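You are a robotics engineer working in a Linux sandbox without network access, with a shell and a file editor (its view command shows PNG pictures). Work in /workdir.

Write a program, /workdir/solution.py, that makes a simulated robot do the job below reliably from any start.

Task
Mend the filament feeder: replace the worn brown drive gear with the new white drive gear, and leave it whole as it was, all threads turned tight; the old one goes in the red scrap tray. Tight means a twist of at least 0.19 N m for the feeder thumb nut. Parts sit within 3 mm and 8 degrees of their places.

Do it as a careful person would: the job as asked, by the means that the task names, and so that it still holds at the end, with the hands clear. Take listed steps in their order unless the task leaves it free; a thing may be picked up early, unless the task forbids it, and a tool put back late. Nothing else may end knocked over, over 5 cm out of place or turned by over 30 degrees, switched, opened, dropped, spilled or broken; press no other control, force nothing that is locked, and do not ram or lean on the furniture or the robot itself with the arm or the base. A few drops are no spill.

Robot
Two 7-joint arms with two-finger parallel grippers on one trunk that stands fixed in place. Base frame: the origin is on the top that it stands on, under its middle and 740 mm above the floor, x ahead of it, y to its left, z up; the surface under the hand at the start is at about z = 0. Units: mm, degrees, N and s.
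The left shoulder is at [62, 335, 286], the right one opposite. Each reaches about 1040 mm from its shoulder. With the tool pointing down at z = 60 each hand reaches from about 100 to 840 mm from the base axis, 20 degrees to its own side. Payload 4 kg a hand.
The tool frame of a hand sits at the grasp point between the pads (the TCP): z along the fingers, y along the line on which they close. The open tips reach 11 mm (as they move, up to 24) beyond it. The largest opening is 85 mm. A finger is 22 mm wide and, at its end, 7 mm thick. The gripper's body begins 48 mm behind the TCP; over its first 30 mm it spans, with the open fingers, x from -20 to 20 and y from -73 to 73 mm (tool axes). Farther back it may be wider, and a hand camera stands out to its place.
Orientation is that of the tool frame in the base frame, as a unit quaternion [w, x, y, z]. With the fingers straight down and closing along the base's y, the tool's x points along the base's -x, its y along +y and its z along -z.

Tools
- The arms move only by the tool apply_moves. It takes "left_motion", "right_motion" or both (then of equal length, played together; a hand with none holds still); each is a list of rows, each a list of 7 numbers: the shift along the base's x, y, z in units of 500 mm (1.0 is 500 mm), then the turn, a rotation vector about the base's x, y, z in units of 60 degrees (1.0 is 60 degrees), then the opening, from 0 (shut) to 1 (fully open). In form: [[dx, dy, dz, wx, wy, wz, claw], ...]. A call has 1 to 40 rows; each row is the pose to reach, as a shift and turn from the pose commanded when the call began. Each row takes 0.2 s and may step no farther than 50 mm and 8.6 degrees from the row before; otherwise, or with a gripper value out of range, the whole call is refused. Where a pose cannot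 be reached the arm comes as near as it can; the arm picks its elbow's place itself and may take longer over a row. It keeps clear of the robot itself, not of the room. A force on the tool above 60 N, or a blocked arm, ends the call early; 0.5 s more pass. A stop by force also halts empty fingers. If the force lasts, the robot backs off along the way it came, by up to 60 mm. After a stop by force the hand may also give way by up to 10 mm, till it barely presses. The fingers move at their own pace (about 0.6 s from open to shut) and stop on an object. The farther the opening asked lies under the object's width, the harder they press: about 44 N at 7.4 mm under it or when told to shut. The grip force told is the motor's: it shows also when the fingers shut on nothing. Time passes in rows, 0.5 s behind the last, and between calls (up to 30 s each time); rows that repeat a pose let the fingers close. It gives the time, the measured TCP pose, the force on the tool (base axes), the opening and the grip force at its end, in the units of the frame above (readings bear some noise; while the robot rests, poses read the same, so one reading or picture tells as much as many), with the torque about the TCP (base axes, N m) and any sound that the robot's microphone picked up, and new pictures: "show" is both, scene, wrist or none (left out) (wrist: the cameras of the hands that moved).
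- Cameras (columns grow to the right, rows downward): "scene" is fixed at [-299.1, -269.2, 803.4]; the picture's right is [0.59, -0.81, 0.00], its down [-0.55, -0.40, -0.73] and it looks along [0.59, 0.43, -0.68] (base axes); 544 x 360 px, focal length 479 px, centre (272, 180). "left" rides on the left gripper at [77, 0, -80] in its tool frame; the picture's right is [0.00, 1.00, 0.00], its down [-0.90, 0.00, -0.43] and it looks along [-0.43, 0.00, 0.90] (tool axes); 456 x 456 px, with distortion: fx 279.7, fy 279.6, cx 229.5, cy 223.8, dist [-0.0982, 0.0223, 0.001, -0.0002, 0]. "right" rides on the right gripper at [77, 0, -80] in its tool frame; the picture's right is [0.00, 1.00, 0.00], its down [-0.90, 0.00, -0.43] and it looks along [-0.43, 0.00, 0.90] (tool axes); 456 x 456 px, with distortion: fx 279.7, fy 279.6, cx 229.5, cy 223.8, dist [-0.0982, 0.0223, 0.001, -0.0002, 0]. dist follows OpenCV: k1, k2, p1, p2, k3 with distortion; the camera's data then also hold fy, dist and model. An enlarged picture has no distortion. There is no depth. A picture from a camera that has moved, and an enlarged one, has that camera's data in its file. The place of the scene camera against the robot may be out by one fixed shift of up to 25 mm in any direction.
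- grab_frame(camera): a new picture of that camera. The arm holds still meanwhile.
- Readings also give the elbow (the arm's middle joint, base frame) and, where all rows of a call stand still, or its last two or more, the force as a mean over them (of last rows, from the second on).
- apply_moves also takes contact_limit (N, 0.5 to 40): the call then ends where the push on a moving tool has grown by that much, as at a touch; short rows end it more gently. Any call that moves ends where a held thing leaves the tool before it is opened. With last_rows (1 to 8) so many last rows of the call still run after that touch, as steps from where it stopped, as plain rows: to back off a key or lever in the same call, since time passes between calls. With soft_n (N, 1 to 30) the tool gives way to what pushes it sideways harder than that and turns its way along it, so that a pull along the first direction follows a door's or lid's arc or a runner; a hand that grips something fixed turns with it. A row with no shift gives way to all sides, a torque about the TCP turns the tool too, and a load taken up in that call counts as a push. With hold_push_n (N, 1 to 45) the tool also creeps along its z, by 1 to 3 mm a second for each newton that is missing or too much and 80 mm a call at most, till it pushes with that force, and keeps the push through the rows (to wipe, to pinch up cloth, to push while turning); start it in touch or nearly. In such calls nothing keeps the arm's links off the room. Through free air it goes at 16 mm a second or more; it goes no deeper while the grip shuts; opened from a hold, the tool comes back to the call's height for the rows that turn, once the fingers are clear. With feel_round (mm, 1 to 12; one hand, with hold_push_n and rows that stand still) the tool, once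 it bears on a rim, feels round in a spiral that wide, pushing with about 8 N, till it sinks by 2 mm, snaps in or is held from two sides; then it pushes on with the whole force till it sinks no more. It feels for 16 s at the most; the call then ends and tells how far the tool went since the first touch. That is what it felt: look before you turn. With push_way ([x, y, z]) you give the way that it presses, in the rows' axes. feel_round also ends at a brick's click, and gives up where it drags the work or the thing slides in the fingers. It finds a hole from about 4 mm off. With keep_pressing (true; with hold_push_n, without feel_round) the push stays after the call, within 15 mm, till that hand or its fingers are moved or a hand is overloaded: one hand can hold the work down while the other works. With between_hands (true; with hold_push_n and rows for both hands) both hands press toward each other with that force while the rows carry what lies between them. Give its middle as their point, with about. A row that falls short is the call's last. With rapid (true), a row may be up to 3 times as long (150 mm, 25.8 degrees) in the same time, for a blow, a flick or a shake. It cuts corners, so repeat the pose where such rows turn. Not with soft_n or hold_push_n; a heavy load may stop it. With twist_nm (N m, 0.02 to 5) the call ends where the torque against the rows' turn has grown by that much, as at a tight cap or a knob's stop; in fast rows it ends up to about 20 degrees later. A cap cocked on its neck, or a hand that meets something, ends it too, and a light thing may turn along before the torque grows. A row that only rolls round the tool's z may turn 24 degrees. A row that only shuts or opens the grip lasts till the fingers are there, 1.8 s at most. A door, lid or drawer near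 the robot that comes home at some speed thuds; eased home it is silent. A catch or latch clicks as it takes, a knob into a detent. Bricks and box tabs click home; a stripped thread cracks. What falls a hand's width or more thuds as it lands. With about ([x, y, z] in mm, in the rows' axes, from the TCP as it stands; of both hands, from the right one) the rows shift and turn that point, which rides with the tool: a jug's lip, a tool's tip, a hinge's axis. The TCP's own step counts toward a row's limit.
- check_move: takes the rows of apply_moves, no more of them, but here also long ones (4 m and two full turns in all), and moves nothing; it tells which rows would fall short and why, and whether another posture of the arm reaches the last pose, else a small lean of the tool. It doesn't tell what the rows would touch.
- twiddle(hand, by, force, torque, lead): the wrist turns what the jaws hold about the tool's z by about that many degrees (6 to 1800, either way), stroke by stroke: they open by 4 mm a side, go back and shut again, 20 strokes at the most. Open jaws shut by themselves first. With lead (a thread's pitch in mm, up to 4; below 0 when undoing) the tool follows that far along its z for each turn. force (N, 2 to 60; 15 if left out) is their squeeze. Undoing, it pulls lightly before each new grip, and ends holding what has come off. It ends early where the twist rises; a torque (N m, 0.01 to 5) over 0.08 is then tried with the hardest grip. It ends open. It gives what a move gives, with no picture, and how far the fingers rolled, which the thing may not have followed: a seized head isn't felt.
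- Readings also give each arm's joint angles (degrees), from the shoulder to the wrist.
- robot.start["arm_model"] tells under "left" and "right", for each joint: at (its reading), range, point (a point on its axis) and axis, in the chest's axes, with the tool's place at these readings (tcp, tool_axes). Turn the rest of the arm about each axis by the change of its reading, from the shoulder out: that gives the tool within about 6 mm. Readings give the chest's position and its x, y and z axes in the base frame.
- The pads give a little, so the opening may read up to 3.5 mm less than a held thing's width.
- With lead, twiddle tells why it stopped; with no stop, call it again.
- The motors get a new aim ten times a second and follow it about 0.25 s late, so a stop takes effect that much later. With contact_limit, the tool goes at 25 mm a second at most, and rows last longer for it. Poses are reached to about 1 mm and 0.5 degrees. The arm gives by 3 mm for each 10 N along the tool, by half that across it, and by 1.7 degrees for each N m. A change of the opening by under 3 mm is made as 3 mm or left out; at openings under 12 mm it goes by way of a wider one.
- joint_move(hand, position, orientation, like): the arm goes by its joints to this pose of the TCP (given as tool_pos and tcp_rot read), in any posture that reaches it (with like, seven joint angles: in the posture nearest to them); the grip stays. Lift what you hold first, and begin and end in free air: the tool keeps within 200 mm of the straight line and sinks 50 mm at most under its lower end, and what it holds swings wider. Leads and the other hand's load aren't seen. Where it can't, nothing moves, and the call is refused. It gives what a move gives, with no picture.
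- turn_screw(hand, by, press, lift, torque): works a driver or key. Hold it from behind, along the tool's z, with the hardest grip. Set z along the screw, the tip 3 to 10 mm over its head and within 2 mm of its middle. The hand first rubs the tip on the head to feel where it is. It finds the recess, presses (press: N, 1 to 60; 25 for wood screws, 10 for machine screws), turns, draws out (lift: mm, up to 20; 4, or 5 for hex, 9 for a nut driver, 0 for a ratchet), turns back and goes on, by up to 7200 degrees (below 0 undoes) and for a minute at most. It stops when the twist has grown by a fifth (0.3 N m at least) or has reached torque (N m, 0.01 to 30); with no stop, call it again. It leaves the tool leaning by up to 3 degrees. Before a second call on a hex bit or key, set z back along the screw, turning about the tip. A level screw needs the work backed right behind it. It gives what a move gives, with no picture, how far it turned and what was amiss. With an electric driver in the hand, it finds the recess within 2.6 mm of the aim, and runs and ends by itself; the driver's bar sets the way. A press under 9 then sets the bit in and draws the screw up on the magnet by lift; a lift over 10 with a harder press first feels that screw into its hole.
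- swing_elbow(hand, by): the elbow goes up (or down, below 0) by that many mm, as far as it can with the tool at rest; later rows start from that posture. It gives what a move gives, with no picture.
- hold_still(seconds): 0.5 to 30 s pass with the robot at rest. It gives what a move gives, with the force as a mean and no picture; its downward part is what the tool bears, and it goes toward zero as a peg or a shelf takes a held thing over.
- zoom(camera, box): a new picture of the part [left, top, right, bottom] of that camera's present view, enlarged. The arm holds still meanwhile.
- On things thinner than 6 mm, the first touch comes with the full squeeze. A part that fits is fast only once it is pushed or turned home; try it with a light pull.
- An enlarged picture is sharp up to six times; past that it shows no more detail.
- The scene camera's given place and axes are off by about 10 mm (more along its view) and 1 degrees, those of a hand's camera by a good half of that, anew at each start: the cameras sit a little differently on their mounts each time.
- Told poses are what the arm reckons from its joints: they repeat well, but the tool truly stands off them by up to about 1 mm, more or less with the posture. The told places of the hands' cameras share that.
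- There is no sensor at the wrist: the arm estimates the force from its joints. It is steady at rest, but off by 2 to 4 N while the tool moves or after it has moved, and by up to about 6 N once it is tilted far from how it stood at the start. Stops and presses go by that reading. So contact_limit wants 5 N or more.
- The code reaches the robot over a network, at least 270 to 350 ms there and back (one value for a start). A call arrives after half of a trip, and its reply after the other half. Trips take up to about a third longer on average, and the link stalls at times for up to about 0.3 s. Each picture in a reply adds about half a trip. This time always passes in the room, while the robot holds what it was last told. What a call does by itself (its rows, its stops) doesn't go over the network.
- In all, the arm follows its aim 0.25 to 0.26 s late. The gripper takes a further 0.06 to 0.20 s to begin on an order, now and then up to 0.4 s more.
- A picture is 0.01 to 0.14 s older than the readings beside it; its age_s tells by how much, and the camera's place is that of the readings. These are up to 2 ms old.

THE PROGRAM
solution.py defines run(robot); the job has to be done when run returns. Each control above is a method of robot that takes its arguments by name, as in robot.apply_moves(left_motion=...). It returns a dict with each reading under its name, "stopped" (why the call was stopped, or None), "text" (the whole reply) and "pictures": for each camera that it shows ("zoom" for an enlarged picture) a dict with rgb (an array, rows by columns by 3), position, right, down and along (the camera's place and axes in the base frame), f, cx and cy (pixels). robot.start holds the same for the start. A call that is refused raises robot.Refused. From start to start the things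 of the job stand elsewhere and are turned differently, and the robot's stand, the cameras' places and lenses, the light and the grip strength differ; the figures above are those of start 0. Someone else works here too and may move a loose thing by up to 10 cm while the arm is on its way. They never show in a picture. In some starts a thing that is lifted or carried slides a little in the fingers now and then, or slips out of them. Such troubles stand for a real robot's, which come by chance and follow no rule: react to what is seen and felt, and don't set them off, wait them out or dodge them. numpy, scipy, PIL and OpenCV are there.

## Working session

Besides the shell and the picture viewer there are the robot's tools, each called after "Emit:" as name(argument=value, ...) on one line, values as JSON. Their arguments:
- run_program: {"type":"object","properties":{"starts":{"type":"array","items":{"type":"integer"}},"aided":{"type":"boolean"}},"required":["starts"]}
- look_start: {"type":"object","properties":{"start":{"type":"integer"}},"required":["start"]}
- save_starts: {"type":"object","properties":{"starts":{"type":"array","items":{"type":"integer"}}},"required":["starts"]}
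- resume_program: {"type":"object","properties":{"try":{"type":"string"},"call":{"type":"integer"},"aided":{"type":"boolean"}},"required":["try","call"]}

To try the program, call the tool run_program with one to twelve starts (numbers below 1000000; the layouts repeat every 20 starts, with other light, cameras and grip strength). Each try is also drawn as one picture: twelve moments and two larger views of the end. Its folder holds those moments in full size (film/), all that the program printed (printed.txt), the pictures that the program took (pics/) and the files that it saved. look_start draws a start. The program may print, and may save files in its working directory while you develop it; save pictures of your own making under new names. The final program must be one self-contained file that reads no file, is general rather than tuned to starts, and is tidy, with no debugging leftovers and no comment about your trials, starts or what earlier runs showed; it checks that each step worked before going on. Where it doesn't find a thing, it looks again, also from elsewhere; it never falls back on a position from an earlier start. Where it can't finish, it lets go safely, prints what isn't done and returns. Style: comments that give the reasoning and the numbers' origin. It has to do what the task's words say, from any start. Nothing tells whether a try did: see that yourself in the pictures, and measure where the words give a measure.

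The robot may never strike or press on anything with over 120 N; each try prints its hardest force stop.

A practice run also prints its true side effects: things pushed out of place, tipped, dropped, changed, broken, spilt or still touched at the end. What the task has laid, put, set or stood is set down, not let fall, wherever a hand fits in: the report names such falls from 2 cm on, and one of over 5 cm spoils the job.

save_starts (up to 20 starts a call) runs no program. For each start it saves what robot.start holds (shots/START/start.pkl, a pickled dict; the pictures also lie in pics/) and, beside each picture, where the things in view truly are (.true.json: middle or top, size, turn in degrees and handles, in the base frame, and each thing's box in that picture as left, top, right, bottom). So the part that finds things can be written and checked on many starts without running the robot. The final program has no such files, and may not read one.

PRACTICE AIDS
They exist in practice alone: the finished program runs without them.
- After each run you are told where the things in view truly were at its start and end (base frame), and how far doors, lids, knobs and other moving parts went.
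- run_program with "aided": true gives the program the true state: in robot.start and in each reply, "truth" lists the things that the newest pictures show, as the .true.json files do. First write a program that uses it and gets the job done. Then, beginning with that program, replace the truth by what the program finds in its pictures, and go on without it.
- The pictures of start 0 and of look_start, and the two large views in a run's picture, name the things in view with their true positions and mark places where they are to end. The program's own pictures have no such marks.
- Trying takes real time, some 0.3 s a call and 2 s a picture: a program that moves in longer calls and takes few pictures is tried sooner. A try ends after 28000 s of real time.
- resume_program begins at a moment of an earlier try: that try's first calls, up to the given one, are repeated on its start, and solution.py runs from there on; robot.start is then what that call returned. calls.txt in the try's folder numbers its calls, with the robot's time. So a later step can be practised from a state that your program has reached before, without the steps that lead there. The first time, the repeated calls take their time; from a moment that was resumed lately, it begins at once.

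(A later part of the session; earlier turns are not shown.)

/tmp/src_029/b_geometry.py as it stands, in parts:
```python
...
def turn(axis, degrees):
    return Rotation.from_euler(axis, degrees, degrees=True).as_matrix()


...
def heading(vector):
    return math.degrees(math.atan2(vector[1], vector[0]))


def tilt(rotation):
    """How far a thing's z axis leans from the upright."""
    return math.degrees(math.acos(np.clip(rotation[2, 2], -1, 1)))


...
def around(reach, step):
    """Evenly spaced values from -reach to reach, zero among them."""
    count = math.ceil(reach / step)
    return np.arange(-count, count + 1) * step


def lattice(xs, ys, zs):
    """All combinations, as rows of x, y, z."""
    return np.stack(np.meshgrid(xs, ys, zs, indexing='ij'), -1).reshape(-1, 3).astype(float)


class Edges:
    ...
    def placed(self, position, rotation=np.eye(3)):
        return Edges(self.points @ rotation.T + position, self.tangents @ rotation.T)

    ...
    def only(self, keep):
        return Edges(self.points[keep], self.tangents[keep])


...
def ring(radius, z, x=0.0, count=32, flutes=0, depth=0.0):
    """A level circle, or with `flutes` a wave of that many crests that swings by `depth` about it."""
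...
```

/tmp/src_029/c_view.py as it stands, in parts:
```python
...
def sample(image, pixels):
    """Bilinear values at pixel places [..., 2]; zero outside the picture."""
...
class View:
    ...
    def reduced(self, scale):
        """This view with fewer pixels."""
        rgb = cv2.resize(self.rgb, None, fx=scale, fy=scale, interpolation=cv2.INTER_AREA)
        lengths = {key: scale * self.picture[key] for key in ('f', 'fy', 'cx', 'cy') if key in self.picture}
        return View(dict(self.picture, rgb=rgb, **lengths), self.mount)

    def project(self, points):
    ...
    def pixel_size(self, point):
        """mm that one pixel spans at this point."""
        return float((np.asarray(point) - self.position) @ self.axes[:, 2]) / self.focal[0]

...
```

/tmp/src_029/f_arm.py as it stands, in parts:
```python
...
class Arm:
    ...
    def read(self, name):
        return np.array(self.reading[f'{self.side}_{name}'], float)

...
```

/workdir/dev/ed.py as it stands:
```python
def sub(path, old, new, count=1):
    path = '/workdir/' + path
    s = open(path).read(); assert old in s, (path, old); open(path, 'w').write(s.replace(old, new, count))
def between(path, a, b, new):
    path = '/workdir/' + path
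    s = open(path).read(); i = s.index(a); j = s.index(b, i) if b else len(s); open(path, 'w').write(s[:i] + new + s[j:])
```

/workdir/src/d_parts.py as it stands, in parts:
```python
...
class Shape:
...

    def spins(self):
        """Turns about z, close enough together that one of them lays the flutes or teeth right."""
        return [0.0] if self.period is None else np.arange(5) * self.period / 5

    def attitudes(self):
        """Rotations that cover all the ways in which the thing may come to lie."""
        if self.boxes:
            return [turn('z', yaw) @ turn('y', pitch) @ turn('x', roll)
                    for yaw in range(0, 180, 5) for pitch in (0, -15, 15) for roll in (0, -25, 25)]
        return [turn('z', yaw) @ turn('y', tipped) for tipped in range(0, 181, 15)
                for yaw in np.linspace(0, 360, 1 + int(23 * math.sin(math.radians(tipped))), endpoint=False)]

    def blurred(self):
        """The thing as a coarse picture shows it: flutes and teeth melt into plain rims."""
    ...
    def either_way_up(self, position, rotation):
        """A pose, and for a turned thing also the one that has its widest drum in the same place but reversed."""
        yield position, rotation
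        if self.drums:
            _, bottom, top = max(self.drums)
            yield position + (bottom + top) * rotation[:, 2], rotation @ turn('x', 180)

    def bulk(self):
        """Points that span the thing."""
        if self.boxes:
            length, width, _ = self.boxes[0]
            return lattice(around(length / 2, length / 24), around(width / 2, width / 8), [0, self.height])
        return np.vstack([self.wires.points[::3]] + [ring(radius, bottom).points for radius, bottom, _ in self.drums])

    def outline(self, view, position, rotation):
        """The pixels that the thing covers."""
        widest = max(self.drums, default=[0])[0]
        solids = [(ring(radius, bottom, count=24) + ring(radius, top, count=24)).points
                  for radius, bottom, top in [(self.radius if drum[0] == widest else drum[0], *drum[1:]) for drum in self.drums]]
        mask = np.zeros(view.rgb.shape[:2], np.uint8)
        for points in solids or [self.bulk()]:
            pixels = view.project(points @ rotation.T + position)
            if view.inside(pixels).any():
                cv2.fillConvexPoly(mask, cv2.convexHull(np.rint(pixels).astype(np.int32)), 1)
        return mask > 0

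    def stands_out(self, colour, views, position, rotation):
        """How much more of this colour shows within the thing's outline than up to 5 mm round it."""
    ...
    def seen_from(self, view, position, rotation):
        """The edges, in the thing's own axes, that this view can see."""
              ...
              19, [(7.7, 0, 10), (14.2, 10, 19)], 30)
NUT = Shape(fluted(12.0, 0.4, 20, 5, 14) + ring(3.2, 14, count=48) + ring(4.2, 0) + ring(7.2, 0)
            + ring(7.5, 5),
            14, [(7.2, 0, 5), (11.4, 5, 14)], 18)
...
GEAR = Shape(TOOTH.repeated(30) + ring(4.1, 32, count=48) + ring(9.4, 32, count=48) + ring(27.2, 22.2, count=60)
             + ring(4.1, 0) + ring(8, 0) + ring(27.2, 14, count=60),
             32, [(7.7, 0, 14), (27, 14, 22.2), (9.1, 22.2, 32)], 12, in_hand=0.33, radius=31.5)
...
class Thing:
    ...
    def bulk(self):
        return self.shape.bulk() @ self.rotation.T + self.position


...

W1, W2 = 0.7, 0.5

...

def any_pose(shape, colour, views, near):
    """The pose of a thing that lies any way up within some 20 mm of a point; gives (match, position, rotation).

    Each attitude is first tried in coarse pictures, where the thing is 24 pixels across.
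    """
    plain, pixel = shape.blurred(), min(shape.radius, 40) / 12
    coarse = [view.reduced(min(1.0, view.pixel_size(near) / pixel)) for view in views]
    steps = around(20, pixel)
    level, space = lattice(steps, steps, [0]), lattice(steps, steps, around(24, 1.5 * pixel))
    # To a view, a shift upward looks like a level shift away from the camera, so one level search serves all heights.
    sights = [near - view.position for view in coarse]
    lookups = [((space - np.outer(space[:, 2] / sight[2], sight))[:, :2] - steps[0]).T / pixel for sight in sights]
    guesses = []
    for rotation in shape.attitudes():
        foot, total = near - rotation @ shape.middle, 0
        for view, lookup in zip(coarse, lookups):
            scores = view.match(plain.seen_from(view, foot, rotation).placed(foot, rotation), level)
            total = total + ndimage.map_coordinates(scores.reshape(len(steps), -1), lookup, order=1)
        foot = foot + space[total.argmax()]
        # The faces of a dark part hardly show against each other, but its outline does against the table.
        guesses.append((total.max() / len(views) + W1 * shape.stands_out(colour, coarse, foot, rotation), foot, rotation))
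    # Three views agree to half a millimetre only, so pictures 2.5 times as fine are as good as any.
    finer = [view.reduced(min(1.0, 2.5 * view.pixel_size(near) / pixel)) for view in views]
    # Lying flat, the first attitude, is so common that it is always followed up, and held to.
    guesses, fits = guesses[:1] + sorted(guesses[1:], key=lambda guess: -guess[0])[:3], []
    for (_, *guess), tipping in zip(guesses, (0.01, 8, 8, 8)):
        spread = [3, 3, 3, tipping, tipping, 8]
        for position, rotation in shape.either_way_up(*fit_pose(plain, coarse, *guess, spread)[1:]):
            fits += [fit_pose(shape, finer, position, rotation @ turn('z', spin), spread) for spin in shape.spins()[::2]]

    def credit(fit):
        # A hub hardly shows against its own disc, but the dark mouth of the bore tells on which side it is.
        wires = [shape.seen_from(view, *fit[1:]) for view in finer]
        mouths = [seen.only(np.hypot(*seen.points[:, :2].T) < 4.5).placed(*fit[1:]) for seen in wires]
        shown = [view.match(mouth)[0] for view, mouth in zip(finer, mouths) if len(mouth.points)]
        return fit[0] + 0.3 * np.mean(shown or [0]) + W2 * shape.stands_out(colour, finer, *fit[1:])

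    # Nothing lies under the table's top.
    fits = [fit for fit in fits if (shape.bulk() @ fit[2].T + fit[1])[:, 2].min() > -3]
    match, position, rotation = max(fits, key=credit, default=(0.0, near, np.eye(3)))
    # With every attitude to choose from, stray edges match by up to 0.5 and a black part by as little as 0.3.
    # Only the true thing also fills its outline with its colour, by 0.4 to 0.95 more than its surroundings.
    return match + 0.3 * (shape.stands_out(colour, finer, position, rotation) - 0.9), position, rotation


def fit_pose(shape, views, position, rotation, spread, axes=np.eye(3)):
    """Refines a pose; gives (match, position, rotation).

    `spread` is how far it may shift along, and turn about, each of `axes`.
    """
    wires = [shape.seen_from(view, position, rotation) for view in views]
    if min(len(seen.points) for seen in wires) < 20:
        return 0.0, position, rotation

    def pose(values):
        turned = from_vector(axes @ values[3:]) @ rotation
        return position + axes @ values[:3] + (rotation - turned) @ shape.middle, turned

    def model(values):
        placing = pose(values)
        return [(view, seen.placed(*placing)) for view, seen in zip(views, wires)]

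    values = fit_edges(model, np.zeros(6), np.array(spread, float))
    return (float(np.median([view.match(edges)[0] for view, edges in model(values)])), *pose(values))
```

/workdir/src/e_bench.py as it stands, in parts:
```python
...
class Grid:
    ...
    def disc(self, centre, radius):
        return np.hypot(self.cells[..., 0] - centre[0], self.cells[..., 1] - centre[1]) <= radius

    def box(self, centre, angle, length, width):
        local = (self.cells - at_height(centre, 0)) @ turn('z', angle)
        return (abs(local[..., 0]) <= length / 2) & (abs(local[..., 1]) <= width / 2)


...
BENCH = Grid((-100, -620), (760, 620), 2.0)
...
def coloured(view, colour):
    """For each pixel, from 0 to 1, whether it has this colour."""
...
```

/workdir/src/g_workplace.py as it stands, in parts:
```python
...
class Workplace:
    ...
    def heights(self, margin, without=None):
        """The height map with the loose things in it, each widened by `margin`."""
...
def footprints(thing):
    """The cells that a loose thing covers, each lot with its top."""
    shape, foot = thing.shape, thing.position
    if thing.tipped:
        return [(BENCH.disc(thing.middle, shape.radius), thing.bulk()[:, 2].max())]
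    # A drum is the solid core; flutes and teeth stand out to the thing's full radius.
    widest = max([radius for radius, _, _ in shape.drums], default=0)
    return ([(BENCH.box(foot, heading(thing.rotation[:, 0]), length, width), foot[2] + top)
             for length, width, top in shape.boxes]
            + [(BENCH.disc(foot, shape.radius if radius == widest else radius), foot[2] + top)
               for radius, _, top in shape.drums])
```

View /tmp/v.png

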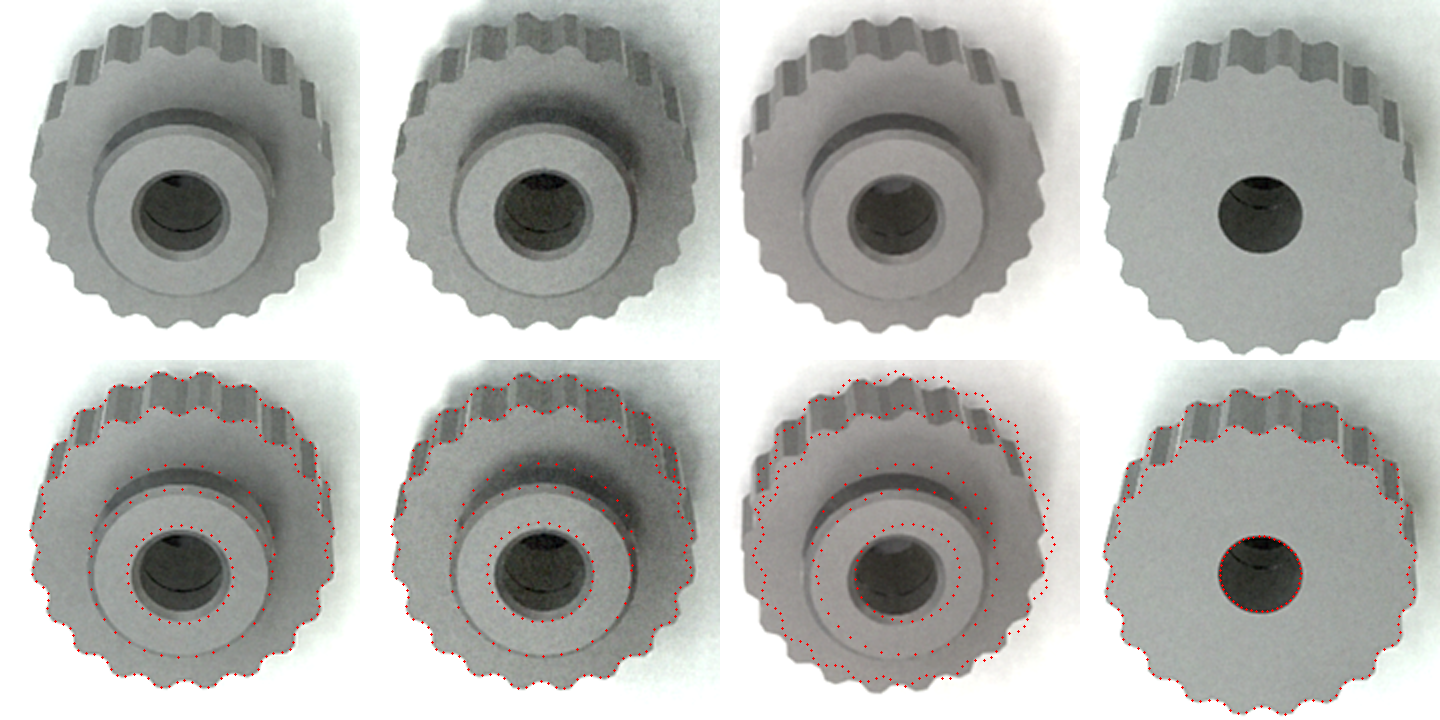

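```bash
cd /workdir && python3 - <<'E'
exec(open('/workdir/dev/ed.py').read())
sub('src/d_parts.py','''ring(3.2, 14, count=48) + ring(4.2, 0) + ring(7.2, 0)
            + ring(7.5, 5),''','''ring(3.2, 14, count=48) + ring(3.6, 0, count=48)
            + ring(7.2, 0) + ring(7.5, 5),''')
between('src/d_parts.py','    guesses = []\n    for rotation in shape.attitudes():','def fit_pose(','''    guesses = []
    for rotation in shape.attitudes():
        foot, total = near - rotation @ shape.middle, 0
        for view, lookup in zip(coarse, lookups):
            scores = view.match(plain.seen_from(view, foot, rotation).placed(foot, rotation), level)
            total = total + ndimage.map_coordinates(scores.reshape(len(steps), -1), lookup, order=1)
        foot = foot + space[total.argmax()]
        # The faces of a dark part hardly show against each other, but its outline does against the table.
        guesses.append((total.max() / len(views) + W1 * shape.stands_out(colour, coarse, foot, rotation), foot, rotation))
    # Lying flat, the first attitude, is so common that it is always followed up, and held to. Coarse
    # pictures favour flat attitudes, so the best of each steeper lot is followed up as well.
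    ranked = sorted(guesses[1:], key=lambda guess: -guess[0])
    steeper = [guess for low, high in ((35, 65), (65, 91))
               for guess in islice((guess for guess in ranked[2:] if low < 90 - abs(tilt(guess[2]) - 90) < high), 1)]
    # Three views agree to a millimetre only, so pictures 2.5 times as fine are as good as any.
    finer, fits = [view.reduced(min(1.0, 2.5 * view.pixel_size(near) / pixel)) for view in views], []
    for (_, *guess), tipping in [(guesses[0], 0.01)] + [(guess, 8) for guess in ranked[:2] + steeper]:
        spread = [3, 3, 3, tipping, tipping, 8]
        for position, rotation in shape.either_way_up(*fit_pose(plain, coarse, *guess, spread)[1:]):
            fits += [fit_pose(shape, finer, position, rotation @ turn('z', spin), spread)[1:] for spin in shape.spins()[::2]]
    play = lattice(around(PL, 0.3), around(PL, 0.3), [0])

    def judged(position, rotation):
        matches, hubs = [], []
        for view in finer:
            seen = shape.seen_from(view, position, rotation)
            if len(seen.points) < 20:
                return 0.0, 0.0, position, rotation
            scores = view.match(seen.placed(position, rotation), play)
            matches.append(scores.max())
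            # A hub hardly shows against its own disc, but the dark mouth of the bore tells on which side it is.
            mouth = seen.only(np.hypot(*seen.points[:, :2].T) < 4.5).placed(position + play[scores.argmax()], rotation)
            if len(mouth.points):
                hubs.append(view.match(mouth)[0])
            # So does the brass of a gear's lower hub.
            if shape is GEAR and (view.position - position) @ rotation[:, 2] < 0:
                hubs.append(2 * sample(coloured(view, 'yellow'), view.project(ring(6, 0).placed(position, rotation).points)).mean())
        # With every attitude to choose from, stray edges match by up to 0.5 and a black part by as little as 0.3.
        # Only the true thing also fills its outline with its colour, by 0.4 to 0.95 more than its surroundings.
        match = float(np.median(matches)) + 0.3 * (shape.stands_out(colour, finer, position, rotation) - 0.9)
        return match + 0.3 * np.mean(hubs or [0]), match, position, rotation

    # Nothing lies under the table's top.
    fits = [judged(*fit) for fit in fits if (shape.bulk() @ fit[1].T + fit[0])[:, 2].min() > -3]
    return max(fits, key=lambda fit: fit[0], default=(0.0, 0.0, near, np.eye(3)))[1:]


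''')
sub('src/d_parts.py','W1, W2 = 0.7, 0.5','W1, PL = 0.7, 0.9')
E
OMP_NUM_THREADS=1 OPENBLAS_NUM_THREADS=1 python3 dev/anytest.py > /tmp/any_new.txt; paste <(cut -c1-46 /tmp/any_old.txt) <(cut -d' ' -f4- /tmp/any_new.txt) | cut -c1-110
```

```text
BEAR 027_start131 c830 m0.64 err 2.1 dt 0 (t18	m0.67 err 2.1 dt 0 (t180 true 180 z 4.0) 3.7s off 4 
BEAR 027_start135 c506 m0.61 err 1.9 dt 0 (t18	m0.67 err 1.9 dt 0 (t180 true 180 z 4.0) 4.7s off 3 
BEAR 027_start135 c708 m0.61 err 1.4 dt 0 (t18	m0.68 err 1.4 dt 0 (t180 true 180 z 4.0) 3.4s off 3 
BEAR 027_start136 c859 m0.53 err 1.3 dt 0 (t0 	m0.60 err 1.2 dt 0 (t180 true 0 z 4.0) 5.2s off 5 
COVE 027_start131 c978 m0.78 err 2.3 dt 2 (t7 	m0.78 err 2.3 dt 2 (t7 true 9 z 9.0) 2.3s off 3 
GEAR 024_start120 c135 m0.50 err 1.2 dt 0 (t32	m0.51 err 1.2 dt 0 (t32 true 32 z 18.0) 3.2s off 2 
GEAR 024_start121 c102 m0.59 err 0.8 dt 0 (t0 	m0.57 err 0.8 dt 0 (t0 true 0 z 16.0) 3.1s off 0 
GEAR 024_start123 c103 m0.47 err 1.8 dt 2 (t2 	m0.53 err 1.9 dt 2 (t2 true 0 z 16.0) 3.0s off 0 
GEAR 024_start126 c108 m0.37 err 1.0 dt 1 (t31	m0.39 err 0.9 dt 1 (t31 true 32 z 18.0) 2.9s off 4 
GEAR 024_start127 c126 m0.51 err 1.5 dt 0 (t32	m0.48 err 1.5 dt 0 (t32 true 32 z 18.0) 2.9s off 2 
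GEAR 024_start127 c161 m0.61 err 0.6 dt 0 (t0 	m0.59 err 0.6 dt 0 (t0 true 0 z 16.0) 3.0s off 1 
GEAR 024_start129 c109 m0.56 err 0.3 dt 0 (t0 	m0.57 err 0.4 dt 0 (t0 true 0 z 16.0) 2.8s off 1 
GEAR 027_start131 c881 m0.51 err 2.1 dt 1 (t17	m0.50 err 2.1 dt 1 (t179 true 180 z 16.0) 2.1s off 4 
GEAR 027_start131 c938 m0.53 err 2.5 dt 180 (t	m0.57 err 5.0 dt 0 (t180 true 180 z 16.0) 3.1s off 4 BAD
GEAR 028_start173 c580 m0.59 err 2.9 dt 0 (t18	m0.61 err 2.9 dt 0 (t180 true 180 z 16.0) 3.1s off 16 
GEAR 028_start173 c628 m0.52 err 2.1 dt 1 (t17	m0.54 err 2.1 dt 1 (t179 true 180 z 16.0) 3.1s off 12 
GEAR 028_start173 c2071 m0.56 err 1.3 dt 1 (t1	m0.55 err 1.3 dt 1 (t179 true 180 z 16.0) 2.1s off 8 
NUT 024_start127 c309 m0.48 err 1.0 dt 0 (t180	m0.55 err 1.0 dt 0 (t180 true 180 z 7.0) 8.2s off 0 
NUT 024_start127 c416 m0.54 err 0.8 dt 1 (t1 t	m0.61 err 0.7 dt 0 (t0 true 0 z 86.0) 8.7s off 14 
NUT 025_start145 c481 m0.42 err 2.2 dt 6 (t6 t	m0.55 err 2.0 dt 2 (t2 true 0 z 7.0) 9.2s off 2 
NUT 025_start145 c843 m0.54 err 2.7 dt 0 (t0 t	m0.56 err 2.7 dt 0 (t0 true 0 z 7.0) 8.7s off 3 
NUT 025_start165 c532 m0.58 err 1.8 dt 0 (t0 t	m0.58 err 1.8 dt 0 (t0 true 0 z 7.0) 9.0s off 1 
NUT 027_start130 c367 m0.49 err 0.3 dt 0 (t0 t	m0.64 err 0.5 dt 0 (t0 true 0 z 7.0) 8.8s off 1 
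NUT 027_start131 c322 m0.50 err 1.6 dt 1 (t38 	m0.52 err 1.6 dt 1 (t38 true 39 z 10.0) 9.1s off 7 
NUT 027_start131 c372 m0.58 err 1.8 dt 0 (t0 t	m0.63 err 2.1 dt 0 (t0 true 0 z 7.0) 9.1s off 1 
NUT 027_start132 c364 m0.57 err 1.8 dt 0 (t180	m0.59 err 1.7 dt 0 (t180 true 180 z 7.0) 8.9s off 2 
NUT 027_start132 c403 m0.61 err 1.5 dt 0 (t0 t	m0.61 err 1.5 dt 0 (t0 true 0 z 7.0) 8.6s off 1 
NUT 027_start133 c371 m0.52 err 0.8 dt 0 (t0 t	m0.64 err 0.8 dt 0 (t0 true 0 z 7.0) 8.5s off 1 
NUT 027_start134 c375 m0.57 err 1.0 dt 0 (t0 t	m0.62 err 1.0 dt 0 (t0 true 0 z 7.0) 9.0s off 2 
NUT 027_start135 c547 m0.35 err 0.8 dt 4 (t4 t	m0.52 err 0.6 dt 0 (t0 true 0 z 41.0) 8.7s off 2 
NUT 027_start136 c386 m0.21 err 3.2 dt 68 (t15	m0.38 err 1.0 dt 1 (t89 true 90 z 13.0) 9.5s off 6 
NUT 027_start136 c471 m0.19 err 3.2 dt 67 (t15	m0.37 err 1.2 dt 1 (t89 true 90 z 13.0) 9.1s off 6 
NUT 027_start136 c898 m0.34 err 1.1 dt 4 (t160	m0.45 err 1.4 dt 3 (t159 true 156 z 16.0) 8.8s off 10 
NUT 027_start136 c1238 m0.33 err 5.0 dt 132 (t	m0.47 err 1.6 dt 1 (t157 true 156 z 16.0) 9.8s off 11 
NUT 027_start138 c320 m0.58 err 1.0 dt 1 (t1 t	m0.63 err 1.1 dt 1 (t1 true 0 z 7.0) 8.9s off 2 
NUT 027_start138 c652 m0.57 err 1.0 dt 0 (t0 t	m0.60 err 1.0 dt 1 (t1 true 0 z 7.0) 9.1s off 1 
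NUT 028_start166 c196 m0.32 err 1.2 dt 0 (t180	m0.40 err 1.5 dt 2 (t178 true 180 z 7.0) 8.7s off 1 
NUT 028_start166 c548 m0.35 err 1.5 dt 10 (t17	m0.46 err 0.9 dt 0 (t180 true 180 z 7.0) 9.1s off 3 
NUT 029_start189 c151 m0.42 err 0.5 dt 0 (t180	m0.49 err 0.6 dt 2 (t178 true 180 z 7.0) 9.1s off 3 
NUT 029_start189 c229 m0.21 err 3.6 dt 90 (t18	m0.49 err 1.2 dt 0 (t90 true 90 z 13.0) 9.0s off 6 
WHEE 024_start127 c230 m0.68 err 1.5 dt 2 (t17	m0.67 err 1.5 dt 1 (t179 true 180 z 10.0) 4.5s off 4 
WHEE 027_start130 c280 m0.60 err 0.9 dt 1 (t17	m0.68 err 1.0 dt 0 (t180 true 180 z 10.0) 4.4s off 2 
WHEE 027_start130 c324 m0.61 err 0.5 dt 0 (t0 	m0.63 err 0.6 dt 0 (t0 true 0 z 10.0) 4.6s off 0 
WHEE 027_start131 c274 m0.61 err 0.7 dt 0 (t0 	m0.61 err 1.5 dt 0 (t0 true 0 z 10.0) 4.6s off 1 
WHEE 027_start132 c279 m0.68 err 1.1 dt 0 (t18	m0.66 err 1.1 dt 0 (t180 true 180 z 10.0) 4.7s off 0 
WHEE 027_start132 c321 m0.62 err 1.8 dt 0 (t0 	m0.62 err 1.8 dt 0 (t0 true 0 z 10.0) 4.6s off 2 
WHEE 027_start133 c286 m0.64 err 1.3 dt 0 (t18	m0.68 err 1.3 dt 1 (t179 true 180 z 10.0) 4.2s off 3 
WHEE 027_start133 c329 m0.57 err 1.0 dt 2 (t2 	m0.61 err 1.0 dt 2 (t2 true 0 z 10.0) 4.6s off 1 
WHEE 027_start134 c292 m0.67 err 1.1 dt 1 (t17	m0.66 err 1.1 dt 1 (t179 true 180 z 10.0) 4.6s off 2 
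WHEE 027_start134 c334 m0.57 err 0.7 dt 0 (t0 	m0.61 err 0.7 dt 0 (t0 true 0 z 10.0) 4.6s off 1 
WHEE 027_start135 c306 m0.52 err 1.5 dt 1 (t17	m0.65 err 1.2 dt 1 (t179 true 180 z 10.0) 4.5s off 1 
WHEE 027_start135 c347 m0.42 err 1.4 dt 0 (t0 	m0.58 err 1.4 dt 0 (t0 true 0 z 10.0) 4.6s off 1 
WHEE 027_start135 c659 m0.51 err 1.2 dt 1 (t1 	m0.63 err 1.4 dt 0 (t0 true 0 z 10.0) 3.2s off 2 
WHEE 027_start136 c301 m0.61 err 1.5 dt 0 (t18	m0.64 err 1.6 dt 0 (t180 true 180 z 10.0) 4.5s off 2 
WHEE 027_start136 c342 m0.57 err 0.8 dt 0 (t0 	m0.62 err 1.0 dt 1 (t1 true 0 z 10.0) 4.6s off 1 
WHEE 027_start138 c691 m0.67 err 0.8 dt 0 (t18	m0.66 err 0.8 dt 0 (t180 true 180 z 10.0) 4.3s off 1 
WHEE 028_start171 c100 m0.60 err 2.5 dt 1 (t1 	m0.63 err 2.5 dt 1 (t1 true 0 z 10.0) 4.9s off 0 
WHEE 028_start171 c524 m0.68 err 2.8 dt 3 (t17	m0.68 err 2.7 dt 0 (t180 true 180 z 10.0) 3.5s off 1 
```

```bash
cd /workdir && OMP_NUM_THREADS=1 OPENBLAS_NUM_THREADS=1 timeout 570 python3 dev/anytest.py neg 2 | cut -c1-60
```

```text
BEAR 027_start134 c433 m0.63 err -1.0 dt 0 (t180 true None z
COVE 025_start141 c261 m0.23 err -1.0 dt 0 (t7 true None z N
COVE 025_start141 c1417 m0.23 err -1.0 dt 0 (t7 true None z 
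COVE 025_start148 c198 m0.22 err -1.0 dt 0 (t4 true None z N
COVE 025_start148 c356 m0.22 err -1.0 dt 0 (t4 true None z N
NUT 024_start120 c419 m0.55 err -1.0 dt 0 (t178 true None z 
NUT 024_start120 c817 m0.57 err -1.0 dt 0 (t179 true None z 
NUT 024_start120 c905 m0.57 err -1.0 dt 0 (t179 true None z 
NUT 027_start130 c1015 m0.21 err -1.0 dt 0 (t72 true None z 
NUT 027_start132 c508 m0.54 err -1.0 dt 0 (t0 true None z No
NUT 027_start134 c518 m0.65 err -1.0 dt 0 (t0 true None z No
NUT 027_start136 c405 m0.25 err -1.0 dt 0 (t83 true None z N
NUT 029_start189 c186 m0.61 err -1.0 dt 0 (t180 true None z 
WHEE 024_start120 c252 m0.68 err -1.0 dt 0 (t179 true None z
WHEE 027_start131 c711 m0.65 err -1.0 dt 0 (t180 true None z
```

```bash
cd /workdir && cat src/h_handling.py
```

```text
# ---------------------------------------------------------------------------
# Holding and carrying
# ---------------------------------------------------------------------------

# Near the table the hand leans back till its body comes down to it, and forward till the camera does.
LEAN_BACK, LEAN_FORWARD = -64, 32


class Handling(Workplace):
    """Gripping, carrying and setting down."""

    def grip_poses(self, part):
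        """Ways to grip a standing part, the best first.

        A lean, or a grip toward an oblong's end, gets closer to something tall or to the arm's own foot.
        """
        along = part.rotation[:, 0]
        # In steps of 30 degrees from the feeder's heading the wheel's flutes always come back the same way.
        bearings = [heading(along), heading(-along)] if part.shape.boxes else self.bearings()
        for lean in range(0, LEAN_FORWARD + 1, 8):
            # The tips' lower corner is 11 mm from their middle, which has to be well down on the part.
            height = part.tips + 11 * math.sin(math.radians(lean))
            for shift in (0, 35, -35) if part.shape.boxes else (0,) * (height < part.shape.height - 2):
                tips = part.position + shift * along + height * UP
                for bearing in bearings:
                    yield tips - finger_reach(part.width) * posture(bearing, lean)[:, 2], bearing, lean

    def righting_poses(self, part):
        """Ways to grip a tipped part across its widest rim; those first from which the hand can turn it farthest."""
        radius, bottom, top = max(part.shape.drums)
        axis, tipped, floor = part.rotation[:, 2], tilt(part.rotation), part.bulk()[:, 2].min()
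        centre = part.position + axis * (bottom + top) / 2
        # The bearing is toward the part's top, and the hand then leans back; or the other way round.
        ways = ([(heading(axis), LEAN_BACK), (heading(axis) + 180, LEAN_FORWARD)] if tipped < 170
                else [(bearing, LEAN_BACK) for bearing in self.bearings()])
        choices = [(min(tipped, (lean - end) * -np.sign(end)), bearing, lean)
                   for bearing, end in ways for lean in range(LEAN_BACK, LEAN_FORWARD + 1, 4)]
        for turned, bearing, lean in sorted(choices, key=lambda choice: (-choice[0], abs(choice[2]))):
            along = posture(bearing, lean)[:, 2]
            # The tips reach just past the rim's middle, and farther where they come across its flutes.
            tips = centre + along * (1 + radius / 6 * np.linalg.norm(np.cross(along, axis)))
            if turned > 0 and tips[2] - 11 * abs(math.sin(math.radians(lean))) > floor:
                yield tips - finger_reach(part.span) * along, bearing, lean

    def reach_round(self, part):
        """Brings the open fingers round a part, from a side where nothing will hide it from the camera."""
        heights = self.heights(4, part)

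        def hidden(pose):
            sight = np.linspace(part.middle, pose[0] + posture(*pose[1:]) @ self.camera.offset, 40)[8:]
            return (sight[:, 2] < heights[BENCH.index(sight)]).any()

        poses = (self.righting_poses(part) if part.tipped and part.shape.drums
                 else sorted(self.grip_poses(part), key=hidden))
        goal = self.travel(poses, min(part.span + 20, WIDEST), without=part,
                           above=max(np.ptp(part.bulk()[:, 2]), SMALL) + 6 - part.tips * (not part.tipped))
        self.lower(goal[0], f'the fingers met something before they were round the {part.name}')

    def lower(self, position, complaint):
        """Feels the way down to where nothing should be touched. A lone touch may be the reading's noise."""
        if self.arm.feel(position) and self.arm.feel(position) and self.arm.position[2] > position[2] + 1.5:
            raise Trouble(complaint)

    def grip(self, part):
        """Shuts the fingers on a part and notes how it sits in them."""
        self.arm.set_fingers(0)
        # Widths read true to 1 mm; across teeth, or a rim that is gripped askew, to 3.
        if abs(self.arm.width - part.span) > (3.5 if part.tipped else 1.8):
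            # If they hold something all the same, the part does not lie as it seemed to.
            part.dropped = self.arm.width > 5
            raise Trouble(f'the fingers did not get the {part.name}')
        self.held, self.lean_error = part, 0.0
        self.hold_position = (part.position - self.arm.position) @ self.arm.rotation
        self.hold_rotation = self.arm.rotation.T @ part.rotation
        # The fingers have squared it up and centred it between them.
        axis = self.hold_rotation[:, 2]
        self.hold_rotation = from_vector(np.degrees(np.cross(axis, axis * [1, 0, 1]))) @ self.hold_rotation
        self.hold_position[1] -= (self.hold_position + self.hold_rotation @ part.shape.middle)[1]
        if self.measure_hold(height_known=True) and part.mounted and part.position[2] < part.seat + 0.1:
            part.post.place, part.post.bearing = at_height(self.held_pose()[0], 0), self.arm.bearing
        # It still stands upright, so a lean of a degree or two in the picture is the measure's own.
        self.lean_error = np.clip(self.hold_lean - self.arm.lean, -2.5, 2.5)

    def held_pose(self):
        return self.arm.position + self.arm.rotation @ self.hold_position, self.arm.rotation @ self.hold_rotation

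    def has_slipped_out(self):
        return self.arm.width < self.held.width - 5

    def check_held(self):
        if self.has_slipped_out():
            raise Trouble(f'the {self.held.name} is no longer in the fingers')

    def measure_hold(self, height_known=False):
        """Looks how the part sits in the fingers; tells whether it could be made out.

        The slanted camera cannot tell a shift along the fingers from one across them.
        So what it shows is put down to a level shift while the part's height is known
        from what it stands on, and to sliding down while it hangs.
        """
        part, shape, axes = self.held, self.held.shape, turn('z', self.arm.bearing)
        self.check_held()
        position, rotation = self.held_pose()
        view = self.camera.close(shape.bulk() @ rotation.T + position, 10)
        # The arm has settled a little meanwhile.
        position, rotation = self.held_pose()
        along, across = around(7, 0.2), around(1.2, 0.2)
        shifts = (lattice(along, across, [0]) if height_known else lattice([0], across, along)) @ axes.T
        # Between flat pads a part may also swing about the line on which they close.
        spread = [2 if height_known else 0.01, 1, 0.01 if height_known else 2, 0.01, 3, 0.01 if shape.boxes else 10]
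        match = 0.0
        for swings in ([0], around(30, 4)):
            rotations = [from_vector(swing * axes[:, 1]) @ rotation @ turn('z', spin)
                         for swing in sorted(swings, key=abs) for spin in shape.spins()]
            fitted = fit_pose(shape, [view], *best_pose(shape, view, position, rotations, shifts)[1:], spread, axes)
            if fitted[0] > match + 0.03:
                match, best = fitted[0], fitted[1:]
            if match > shape.in_hand:
                break
        if match < 0.6 * shape.in_hand:
            return False
        self.hold_position = (best[0] - self.arm.position) @ self.arm.rotation
        self.hold_rotation = self.arm.rotation.T @ best[1]
        # The part is truly midway between the fingers: what shows off that is the camera's own error.
        self.camera.mount[0] -= np.clip(self.hold_position[1], -1, 1)
        self.hold_position[1] = 0.0
        return True

    @property
    def hold_lean(self):
        """The lean of the hand at which the held part is upright."""
        lean = math.degrees(math.atan2(-self.hold_rotation[0, 2], -self.hold_rotation[2, 2])) - self.lean_error
        # A part on its head could be turned either way; the hand has more room backward.
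        return lean - 360 if lean > 160 else lean

    def carrying_pose(self, foot, bearing, tipped=0.0):
        """The hand's pose that has the held part standing here, upright or `tipped` on an edge."""
        # A lean within the measure's own error is left out.
        lean = (self.hold_lean if abs(self.hold_lean) > 1.5 else 0.0) + tipped
        lowest = (self.held.shape.bulk() @ turn('y', tipped).T)[:, 2].min()
        return foot - lowest * UP - posture(bearing, lean) @ self.hold_position, bearing, lean

    def let_go(self):
        self.check_held()
        part, opening = self.held, min(self.held.span + 18, WIDEST)
        position, rotation = self.held_pose()
        part.position, part.rotation, self.held = position, turn('z', heading(rotation[:, 0])), None
        # Every part rocks back onto its foot from 20 degrees; from farther over it may settle any way.
        part.dropped = tilt(rotation) > 20
        self.arm.set_fingers(opening)

    def lift(self):
        """Draws the held part slowly off its post or the table."""
        part = self.held
        clear = part.post.top + 6 if part.mounted else part.position[2] + 10
        self.arm.rise(self.arm.position[2] + clear - self.held_pose()[0][2], SLOW_STEP)
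        part.mounted = False
        if not self.measure_hold() and not (part.tipped and part.shape.drums):
            raise Trouble(f'the {part.name} does not sit in the fingers as it should')

    def pick_up(self, part):
        self.reach_round(part)
        self.grip(part)
        self.lift()

    def set_down(self, places):
        """Sets the held part down on the first of these places (foot, bearing, tipped) that the hand gets to."""
        part, origin = self.held, np.zeros(3)
        position, bearing, lean = self.travel(
            (self.carrying_pose(foot + 6 * UP, bearing, tipped) for foot, bearing, tipped in places), above=14)
        tipped = lean - self.carrying_pose(origin, bearing)[2]
        foot = position - self.carrying_pose(6 * UP, bearing, tipped)[0]
        self.measure_hold()
        touch_down, bearing, lean = self.carrying_pose(foot, bearing, tipped)
        self.arm.move(touch_down + 10 * UP, bearing, lean, step=10)
        self.lower(touch_down + 4 * UP, f'the place for the {part.name} is taken')
        if not self.arm.feel(touch_down - 12 * UP, step=2):
            raise Trouble(f'the {part.name} found nothing to stand on')
        self.let_go()
        part.position[2] = foot[2]

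    def free_cells(self, room, leaning):
        """Points on the table with `room` round them, the handiest first. A hand that is `leaning` far needs more."""
        cells = BENCH.cells[::5, ::5].reshape(-1, 3)
        reach = np.linalg.norm(cells[:, :2] - self.arm.foot[:2], axis=1)
        # The upright hand gets down to the table from 240 mm off the arm's foot outward; the
        # camera's look needs 77 mm more. The table's back edge lies just behind the robot.
        nearest, farthest = (400, 600) if leaning else (300, 660)
        cells = cells[(room[BENCH.index(cells)] > 46) & (reach > nearest) & (reach < farthest) & (cells[:, 0] > 90)]
        # Within 130 mm of something tall the hand and its camera cannot turn every way.
        cramped = np.maximum((220 if leaning else 130) - ndimage.distance_transform_edt(self.fixed < 120) * BENCH.step, 0)
        return cells[np.argsort(np.linalg.norm(cells[:, :2] - self.arm.position[:2], axis=1)
                                + 4 * cramped[BENCH.index(cells)])]

    def free_places(self, part):
        """Places on the table for the held part, with room for the open fingers, the handiest first.

        A part that is held askew is brought as near to upright as the hand can lean.
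        """
        room, loose = ndimage.distance_transform_edt(self.heights(0, part) == 0) * BENCH.step, self.heights(14, part)
        cells = self.free_cells(room, abs(self.hold_lean) > 20 or part.tipped)
        points, bulk = hand_points(min(part.span + 20, WIDEST)), part.shape.bulk()

        def fits(foot, offset, bearing, lean):
            # The wrist, 310 mm behind the TCP, folds the elbow to its end if it comes close to the shoulder.
            wrist = foot + offset - 310 * posture(bearing, lean)[:, 2]
            # An oblong part lies along the hand's bearing.
            return (gap(wrist, self.arm.foot) > 300 + abs(lean) and self.arm.unwound(bearing, foot) is not None
                    and room[BENCH.index(bulk @ turn('z', bearing).T + foot)].min() > 20
                    and self.headroom(loose, points, (foot + offset, bearing, lean)) > 0)

        def places(tipped):
            given = []
            for turns in ((0,), (-30, 30, -60, 60, -90, -120)):
                poses = [self.carrying_pose(2 * UP, self.feeder_heading + turned, tipped) for turned in turns]
                for foot in cells:
                    for pose in poses:
                        if all(gap(foot, other) > 40 for other in given) and fits(foot, *pose):
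                            given.append(foot)
                            yield foot, pose[1], tipped

        farthest = np.clip(self.hold_lean, LEAN_BACK, LEAN_FORWARD)
        for lean in np.linspace(farthest, 0, 1 + int(abs(farthest) / 4)):
            tipped = lean - self.hold_lean
            # The part has to reach the table before the hand does.
            if abs(lean) <= 4 or self.headroom(0 * loose, hand_points(part.span), self.carrying_pose(0 * UP, 0, tipped)) >= 0:
                yield from islice(places(tipped), 12)

    def put_aside(self):
        self.set_down(self.free_places(self.held))

    def stand_up(self, part):
        """Finds a part, and stands it on its foot if it has tipped over. From its head that takes two grips."""
        for _ in range(6):
            self.locate(part)
            if not part.tipped:
                return
            self.pick_up(part)
            self.put_aside()
        raise Trouble(f'the {part.name} does not stand up')

    def free_hand(self):
        """Gets the hand empty and clear, setting down what it still holds."""
        part = self.held
        if part and self.has_slipped_out():
            part.position = at_height(self.held_pose()[0], 0)
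            part.dropped, self.held = True, None
            part.mounted = gap(part.position, part.post.place) < 10
        elif part and part.mounted:
            self.let_go()
        elif part:
            self.arm.rise(self.arm.position[2] + 20, SLOW_STEP)
            self.put_aside()
        elif self.arm.opening < self.arm.width - 3:
            self.arm.set_fingers(min(self.arm.width + 15, WIDEST))
        self.arm.rise(min(self.arm.position[2] + 30, 170), 10)
```

```bash
cd /workdir && python3 - <<'E'
exec(open('/workdir/dev/ed.py').read())
between('src/d_parts.py','def any_pose(','def fit_pose(','''def rough_poses(shape, colour, views, near):
    """For each of the thing's attitudes the best place within 20 mm of a point, as (score, position, rotation)."""
    pixel = views[0].pixel_size(near)
    steps = around(20, pixel)
    level, space = lattice(steps, steps, [0]), lattice(steps, steps, around(24, 1.5 * pixel))
    # To a view, a shift upward looks like a level shift away from the camera, so one level search serves all heights.
    sights = [near - view.position for view in views]
    lookups = [((space - np.outer(space[:, 2] / sight[2], sight))[:, :2] - steps[0]).T / pixel for sight in sights]
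    plain = shape.blurred()
    for rotation in shape.attitudes():
        foot, total = near - rotation @ shape.middle, 0
        for view, lookup in zip(views, lookups):
            scores = view.match(plain.seen_from(view, foot, rotation).placed(foot, rotation), level)
            total = total + ndimage.map_coordinates(scores.reshape(len(steps), -1), lookup, order=1)
        foot = foot + space[total.argmax()]
        # The faces of a dark part hardly show against each other, but its outline does against the table.
        yield total.max() / len(views) + 0.7 * shape.stands_out(colour, views, foot, rotation), foot, rotation


def judge_pose(shape, colour, views, position, rotation):
    """How well a pose matches, and how well the pictures bear out which way up it is."""
    # Views from different sides agree to a millimetre only, so each has that much play.
    play, matches, hubs = lattice(around(0.9, 0.3), around(0.9, 0.3), [0]), [], []
    for view in views:
        seen = shape.seen_from(view, position, rotation)
        if len(seen.points) < 20:
            return 0.0, 0.0
        scores = view.match(seen.placed(position, rotation), play)
        matches.append(scores.max())
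        # A hub hardly shows against its own disc, but the dark mouth of the bore tells on which side it is.
        mouth = seen.only(np.hypot(*seen.points[:, :2].T) < 4.5)
        if len(mouth.points):
            hubs.append(view.match(mouth.placed(position + play[scores.argmax()], rotation))[0])
        # So does the brass of a gear's lower hub.
        if shape is GEAR and (view.position - position) @ rotation[:, 2] < 0:
            face = view.project(ring(6, 0).placed(position, rotation).points)
            hubs.append(2 * sample(coloured(view, 'yellow'), face).mean())
    # With every attitude to choose from, stray edges match as well as a black part does. Only the
    # true thing also fills its outline with its colour, by 0.4 to 0.95 more than its surroundings.
    return np.median(matches) + 0.3 * (shape.stands_out(colour, views, position, rotation) - 0.9), np.mean(hubs or [0])


def any_pose(shape, colour, views, near):
    """The pose of a thing that lies any way up near a point; gives (match, position, rotation).

    Each attitude is first tried in coarse pictures, where the thing is 24 pixels across.
    """
    pixel = min(shape.radius, 40) / 12
    coarse, finer = ([view.reduced(min(1.0, detail * view.pixel_size(near) / pixel)) for view in views]
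                     for detail in (1, 2.5))
    flat, *others = rough_poses(shape, colour, coarse, near)
    others.sort(key=lambda guess: -guess[0])
    # Coarse pictures favour flat attitudes, so the best of each steeper lot is followed up as well.
    steeper = [guess for low, high in ((35, 65), (65, 91))
               for guess in islice((guess for guess in others[2:] if low < 90 - abs(tilt(guess[2]) - 90) < high), 1)]
    best = (0.0, 0.0, near, np.eye(3))
    # Lying flat is so common that it is always followed up, and held to.
    for (_, *guess), tipping in [(flat, 0.01)] + [(guess, 8) for guess in others[:2] + steeper]:
        spread = [3, 3, 3, tipping, tipping, 8]
        for foot, axes in shape.either_way_up(*fit_pose(shape.blurred(), coarse, *guess, spread)[1:]):
            for spin in shape.spins()[::2]:
                _, position, rotation = fit_pose(shape, finer, foot, axes @ turn('z', spin), spread)
                match, way_up = judge_pose(shape, colour, finer, position, rotation)
                # Nothing lies under the table's top.
                if match + 0.3 * way_up > best[0] and (shape.bulk() @ rotation.T + position)[:, 2].min() > -3:
                    best = (match + 0.3 * way_up, match, position, rotation)
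    return best[1:]


''')
sub('src/d_parts.py','W1, PL = 0.7, 0.9\n\n\n','')
between('src/d_parts.py','''        widest = max(self.drums, default=[0])[0]''','''        mask = np.zeros(view.rgb.shape[:2], np.uint8)''','''        solids = [np.vstack([ring(radius, z, count=24).points for z in faces]) for radius, *faces in self.full_drums()]
''')
sub('src/d_parts.py','''    def spins(self):''','''    def full_drums(self):
        """A drum is the solid core; flutes and teeth stand out from the widest one to the thing's full radius."""
        return [(self.radius if drum == max(self.drums) else drum[0], *drum[1:]) for drum in self.drums]

    def spins(self):''')
between('src/g_workplace.py','''    # A drum is the solid core; flutes''',None,'''    return ([(BENCH.box(foot, heading(thing.rotation[:, 0]), length, width), foot[2] + top)
             for length, width, top in shape.boxes]
            + [(BENCH.disc(foot, radius), foot[2] + top) for radius, _, top in shape.full_drums()])
''')
E
grep -n "def around" -A6 src/b_geometry.py; cat dev/chaos.py; cp /tmp/any_new.txt /tmp/any_prev.txt; OMP_NUM_THREADS=1 OPENBLAS_NUM_THREADS=1 python3 dev/anytest.py > /tmp/any_new.txt; grep -E "BAD|LOW" /tmp/any_new.txt; awk '{print $4}' /tmp/any_new.txt | sort | head -4
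```

```text
44:def around(reach, step):
45-    """Evenly spaced values from -reach to reach, zero among them."""
46-    count = math.ceil(reach / step)
47-    return np.arange(-count, count + 1) * step
48-
49-
50-def lattice(xs, ys, zs):

# ---- dev only: artificial drops ----
_rng = np.random.default_rng(0)
def _drop(self, part, tumble):
    self.stand_up(part); self.pick_up(part); arm = self.arm
    if tumble:
        foot, bearing, _ = next(self.free_places(part))
        self.travel([(foot + 90 * UP, bearing, 0.0)])
        try: arm.move(arm.position, lean=_rng.choice([-65, -50, -35, 30]))
        except Trouble: pass
        arm.set_fingers(part.width + 15)
    else:
        side = turn('z', self.feeder_heading) @ [0, _rng.choice([-1, 1]) * _rng.uniform(15, 75), 0]
        goal = self.carrying_pose(self.on_feeder(_rng.uniform(-95, 95), 108) + side, arm.bearing)
        self.travel([goal]); arm.set_fingers(part.width + 15)
    arm.set_fingers(0); L('DROPPED', part.name, 'tumble' if tumble else 'edge', _f(arm.position))
    self.free_hand()
def _safe_drop(self, part, tumble):
    try: _drop(self, part, tumble)
    except Trouble as t: L('drop failed', t); self.free_hand()
def _trial(self, part, tumble):
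    _safe_drop(self, part, tumble); t0 = _S['clock']; _S['deadline'] = t0 + 450
    try: _co(self, self.take_off, (part,)); ok = 'OK'
    except Trouble as t: ok = 'FAILED %s' % t
    _S['deadline'] = 1e9
    L('RESULT', part.name, 'tumble' if tumble else 'edge', ok, '%.0fs' % (_S['clock'] - t0), _true(part))
    if ok != 'OK':
        self.free_hand(); part.lost = True
def _maybe(self, part, tumble):
    if not getattr(part, 'lost', False) and _S['clock'] < 1700: _trial(self, part, tumble)
_locate0 = Job.locate
def _locate(self, thing):
    if _S['clock'] > _S.get('deadline', 1e9): raise Trouble('deadline')
    return _locate0(self, thing)
Job.locate = _locate
def _steps(self):
    global _rng
    _rng = np.random.default_rng(int(self.arm.reading['pictures']['right']['rgb'].sum()))
    S = [('ready', self.get_ready, ())]
    drop = lambda p, t: [('drop', lambda: _maybe(self, p, t), ())]
    for p in (self.wheel, *self.nuts, self.cover, self.bearing):
        S += [('off', self.take_off, (p,))]
    S += drop(self.wheel, 1) + drop(self.nuts[0], 1) + drop(self.bearing, 1)
    for p in (self.nuts[1], self.wheel, self.bearing, self.new_gear, self.cover): S += drop(p, 0)
    return S
Job.steps = _steps
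GEAR 027_start131 c938 m0.57 err 5.0 dt 0 (t180 true 180 z 16.0) 2.8s off 4 BAD
m0.37
m0.38
m0.39
m0.40
```

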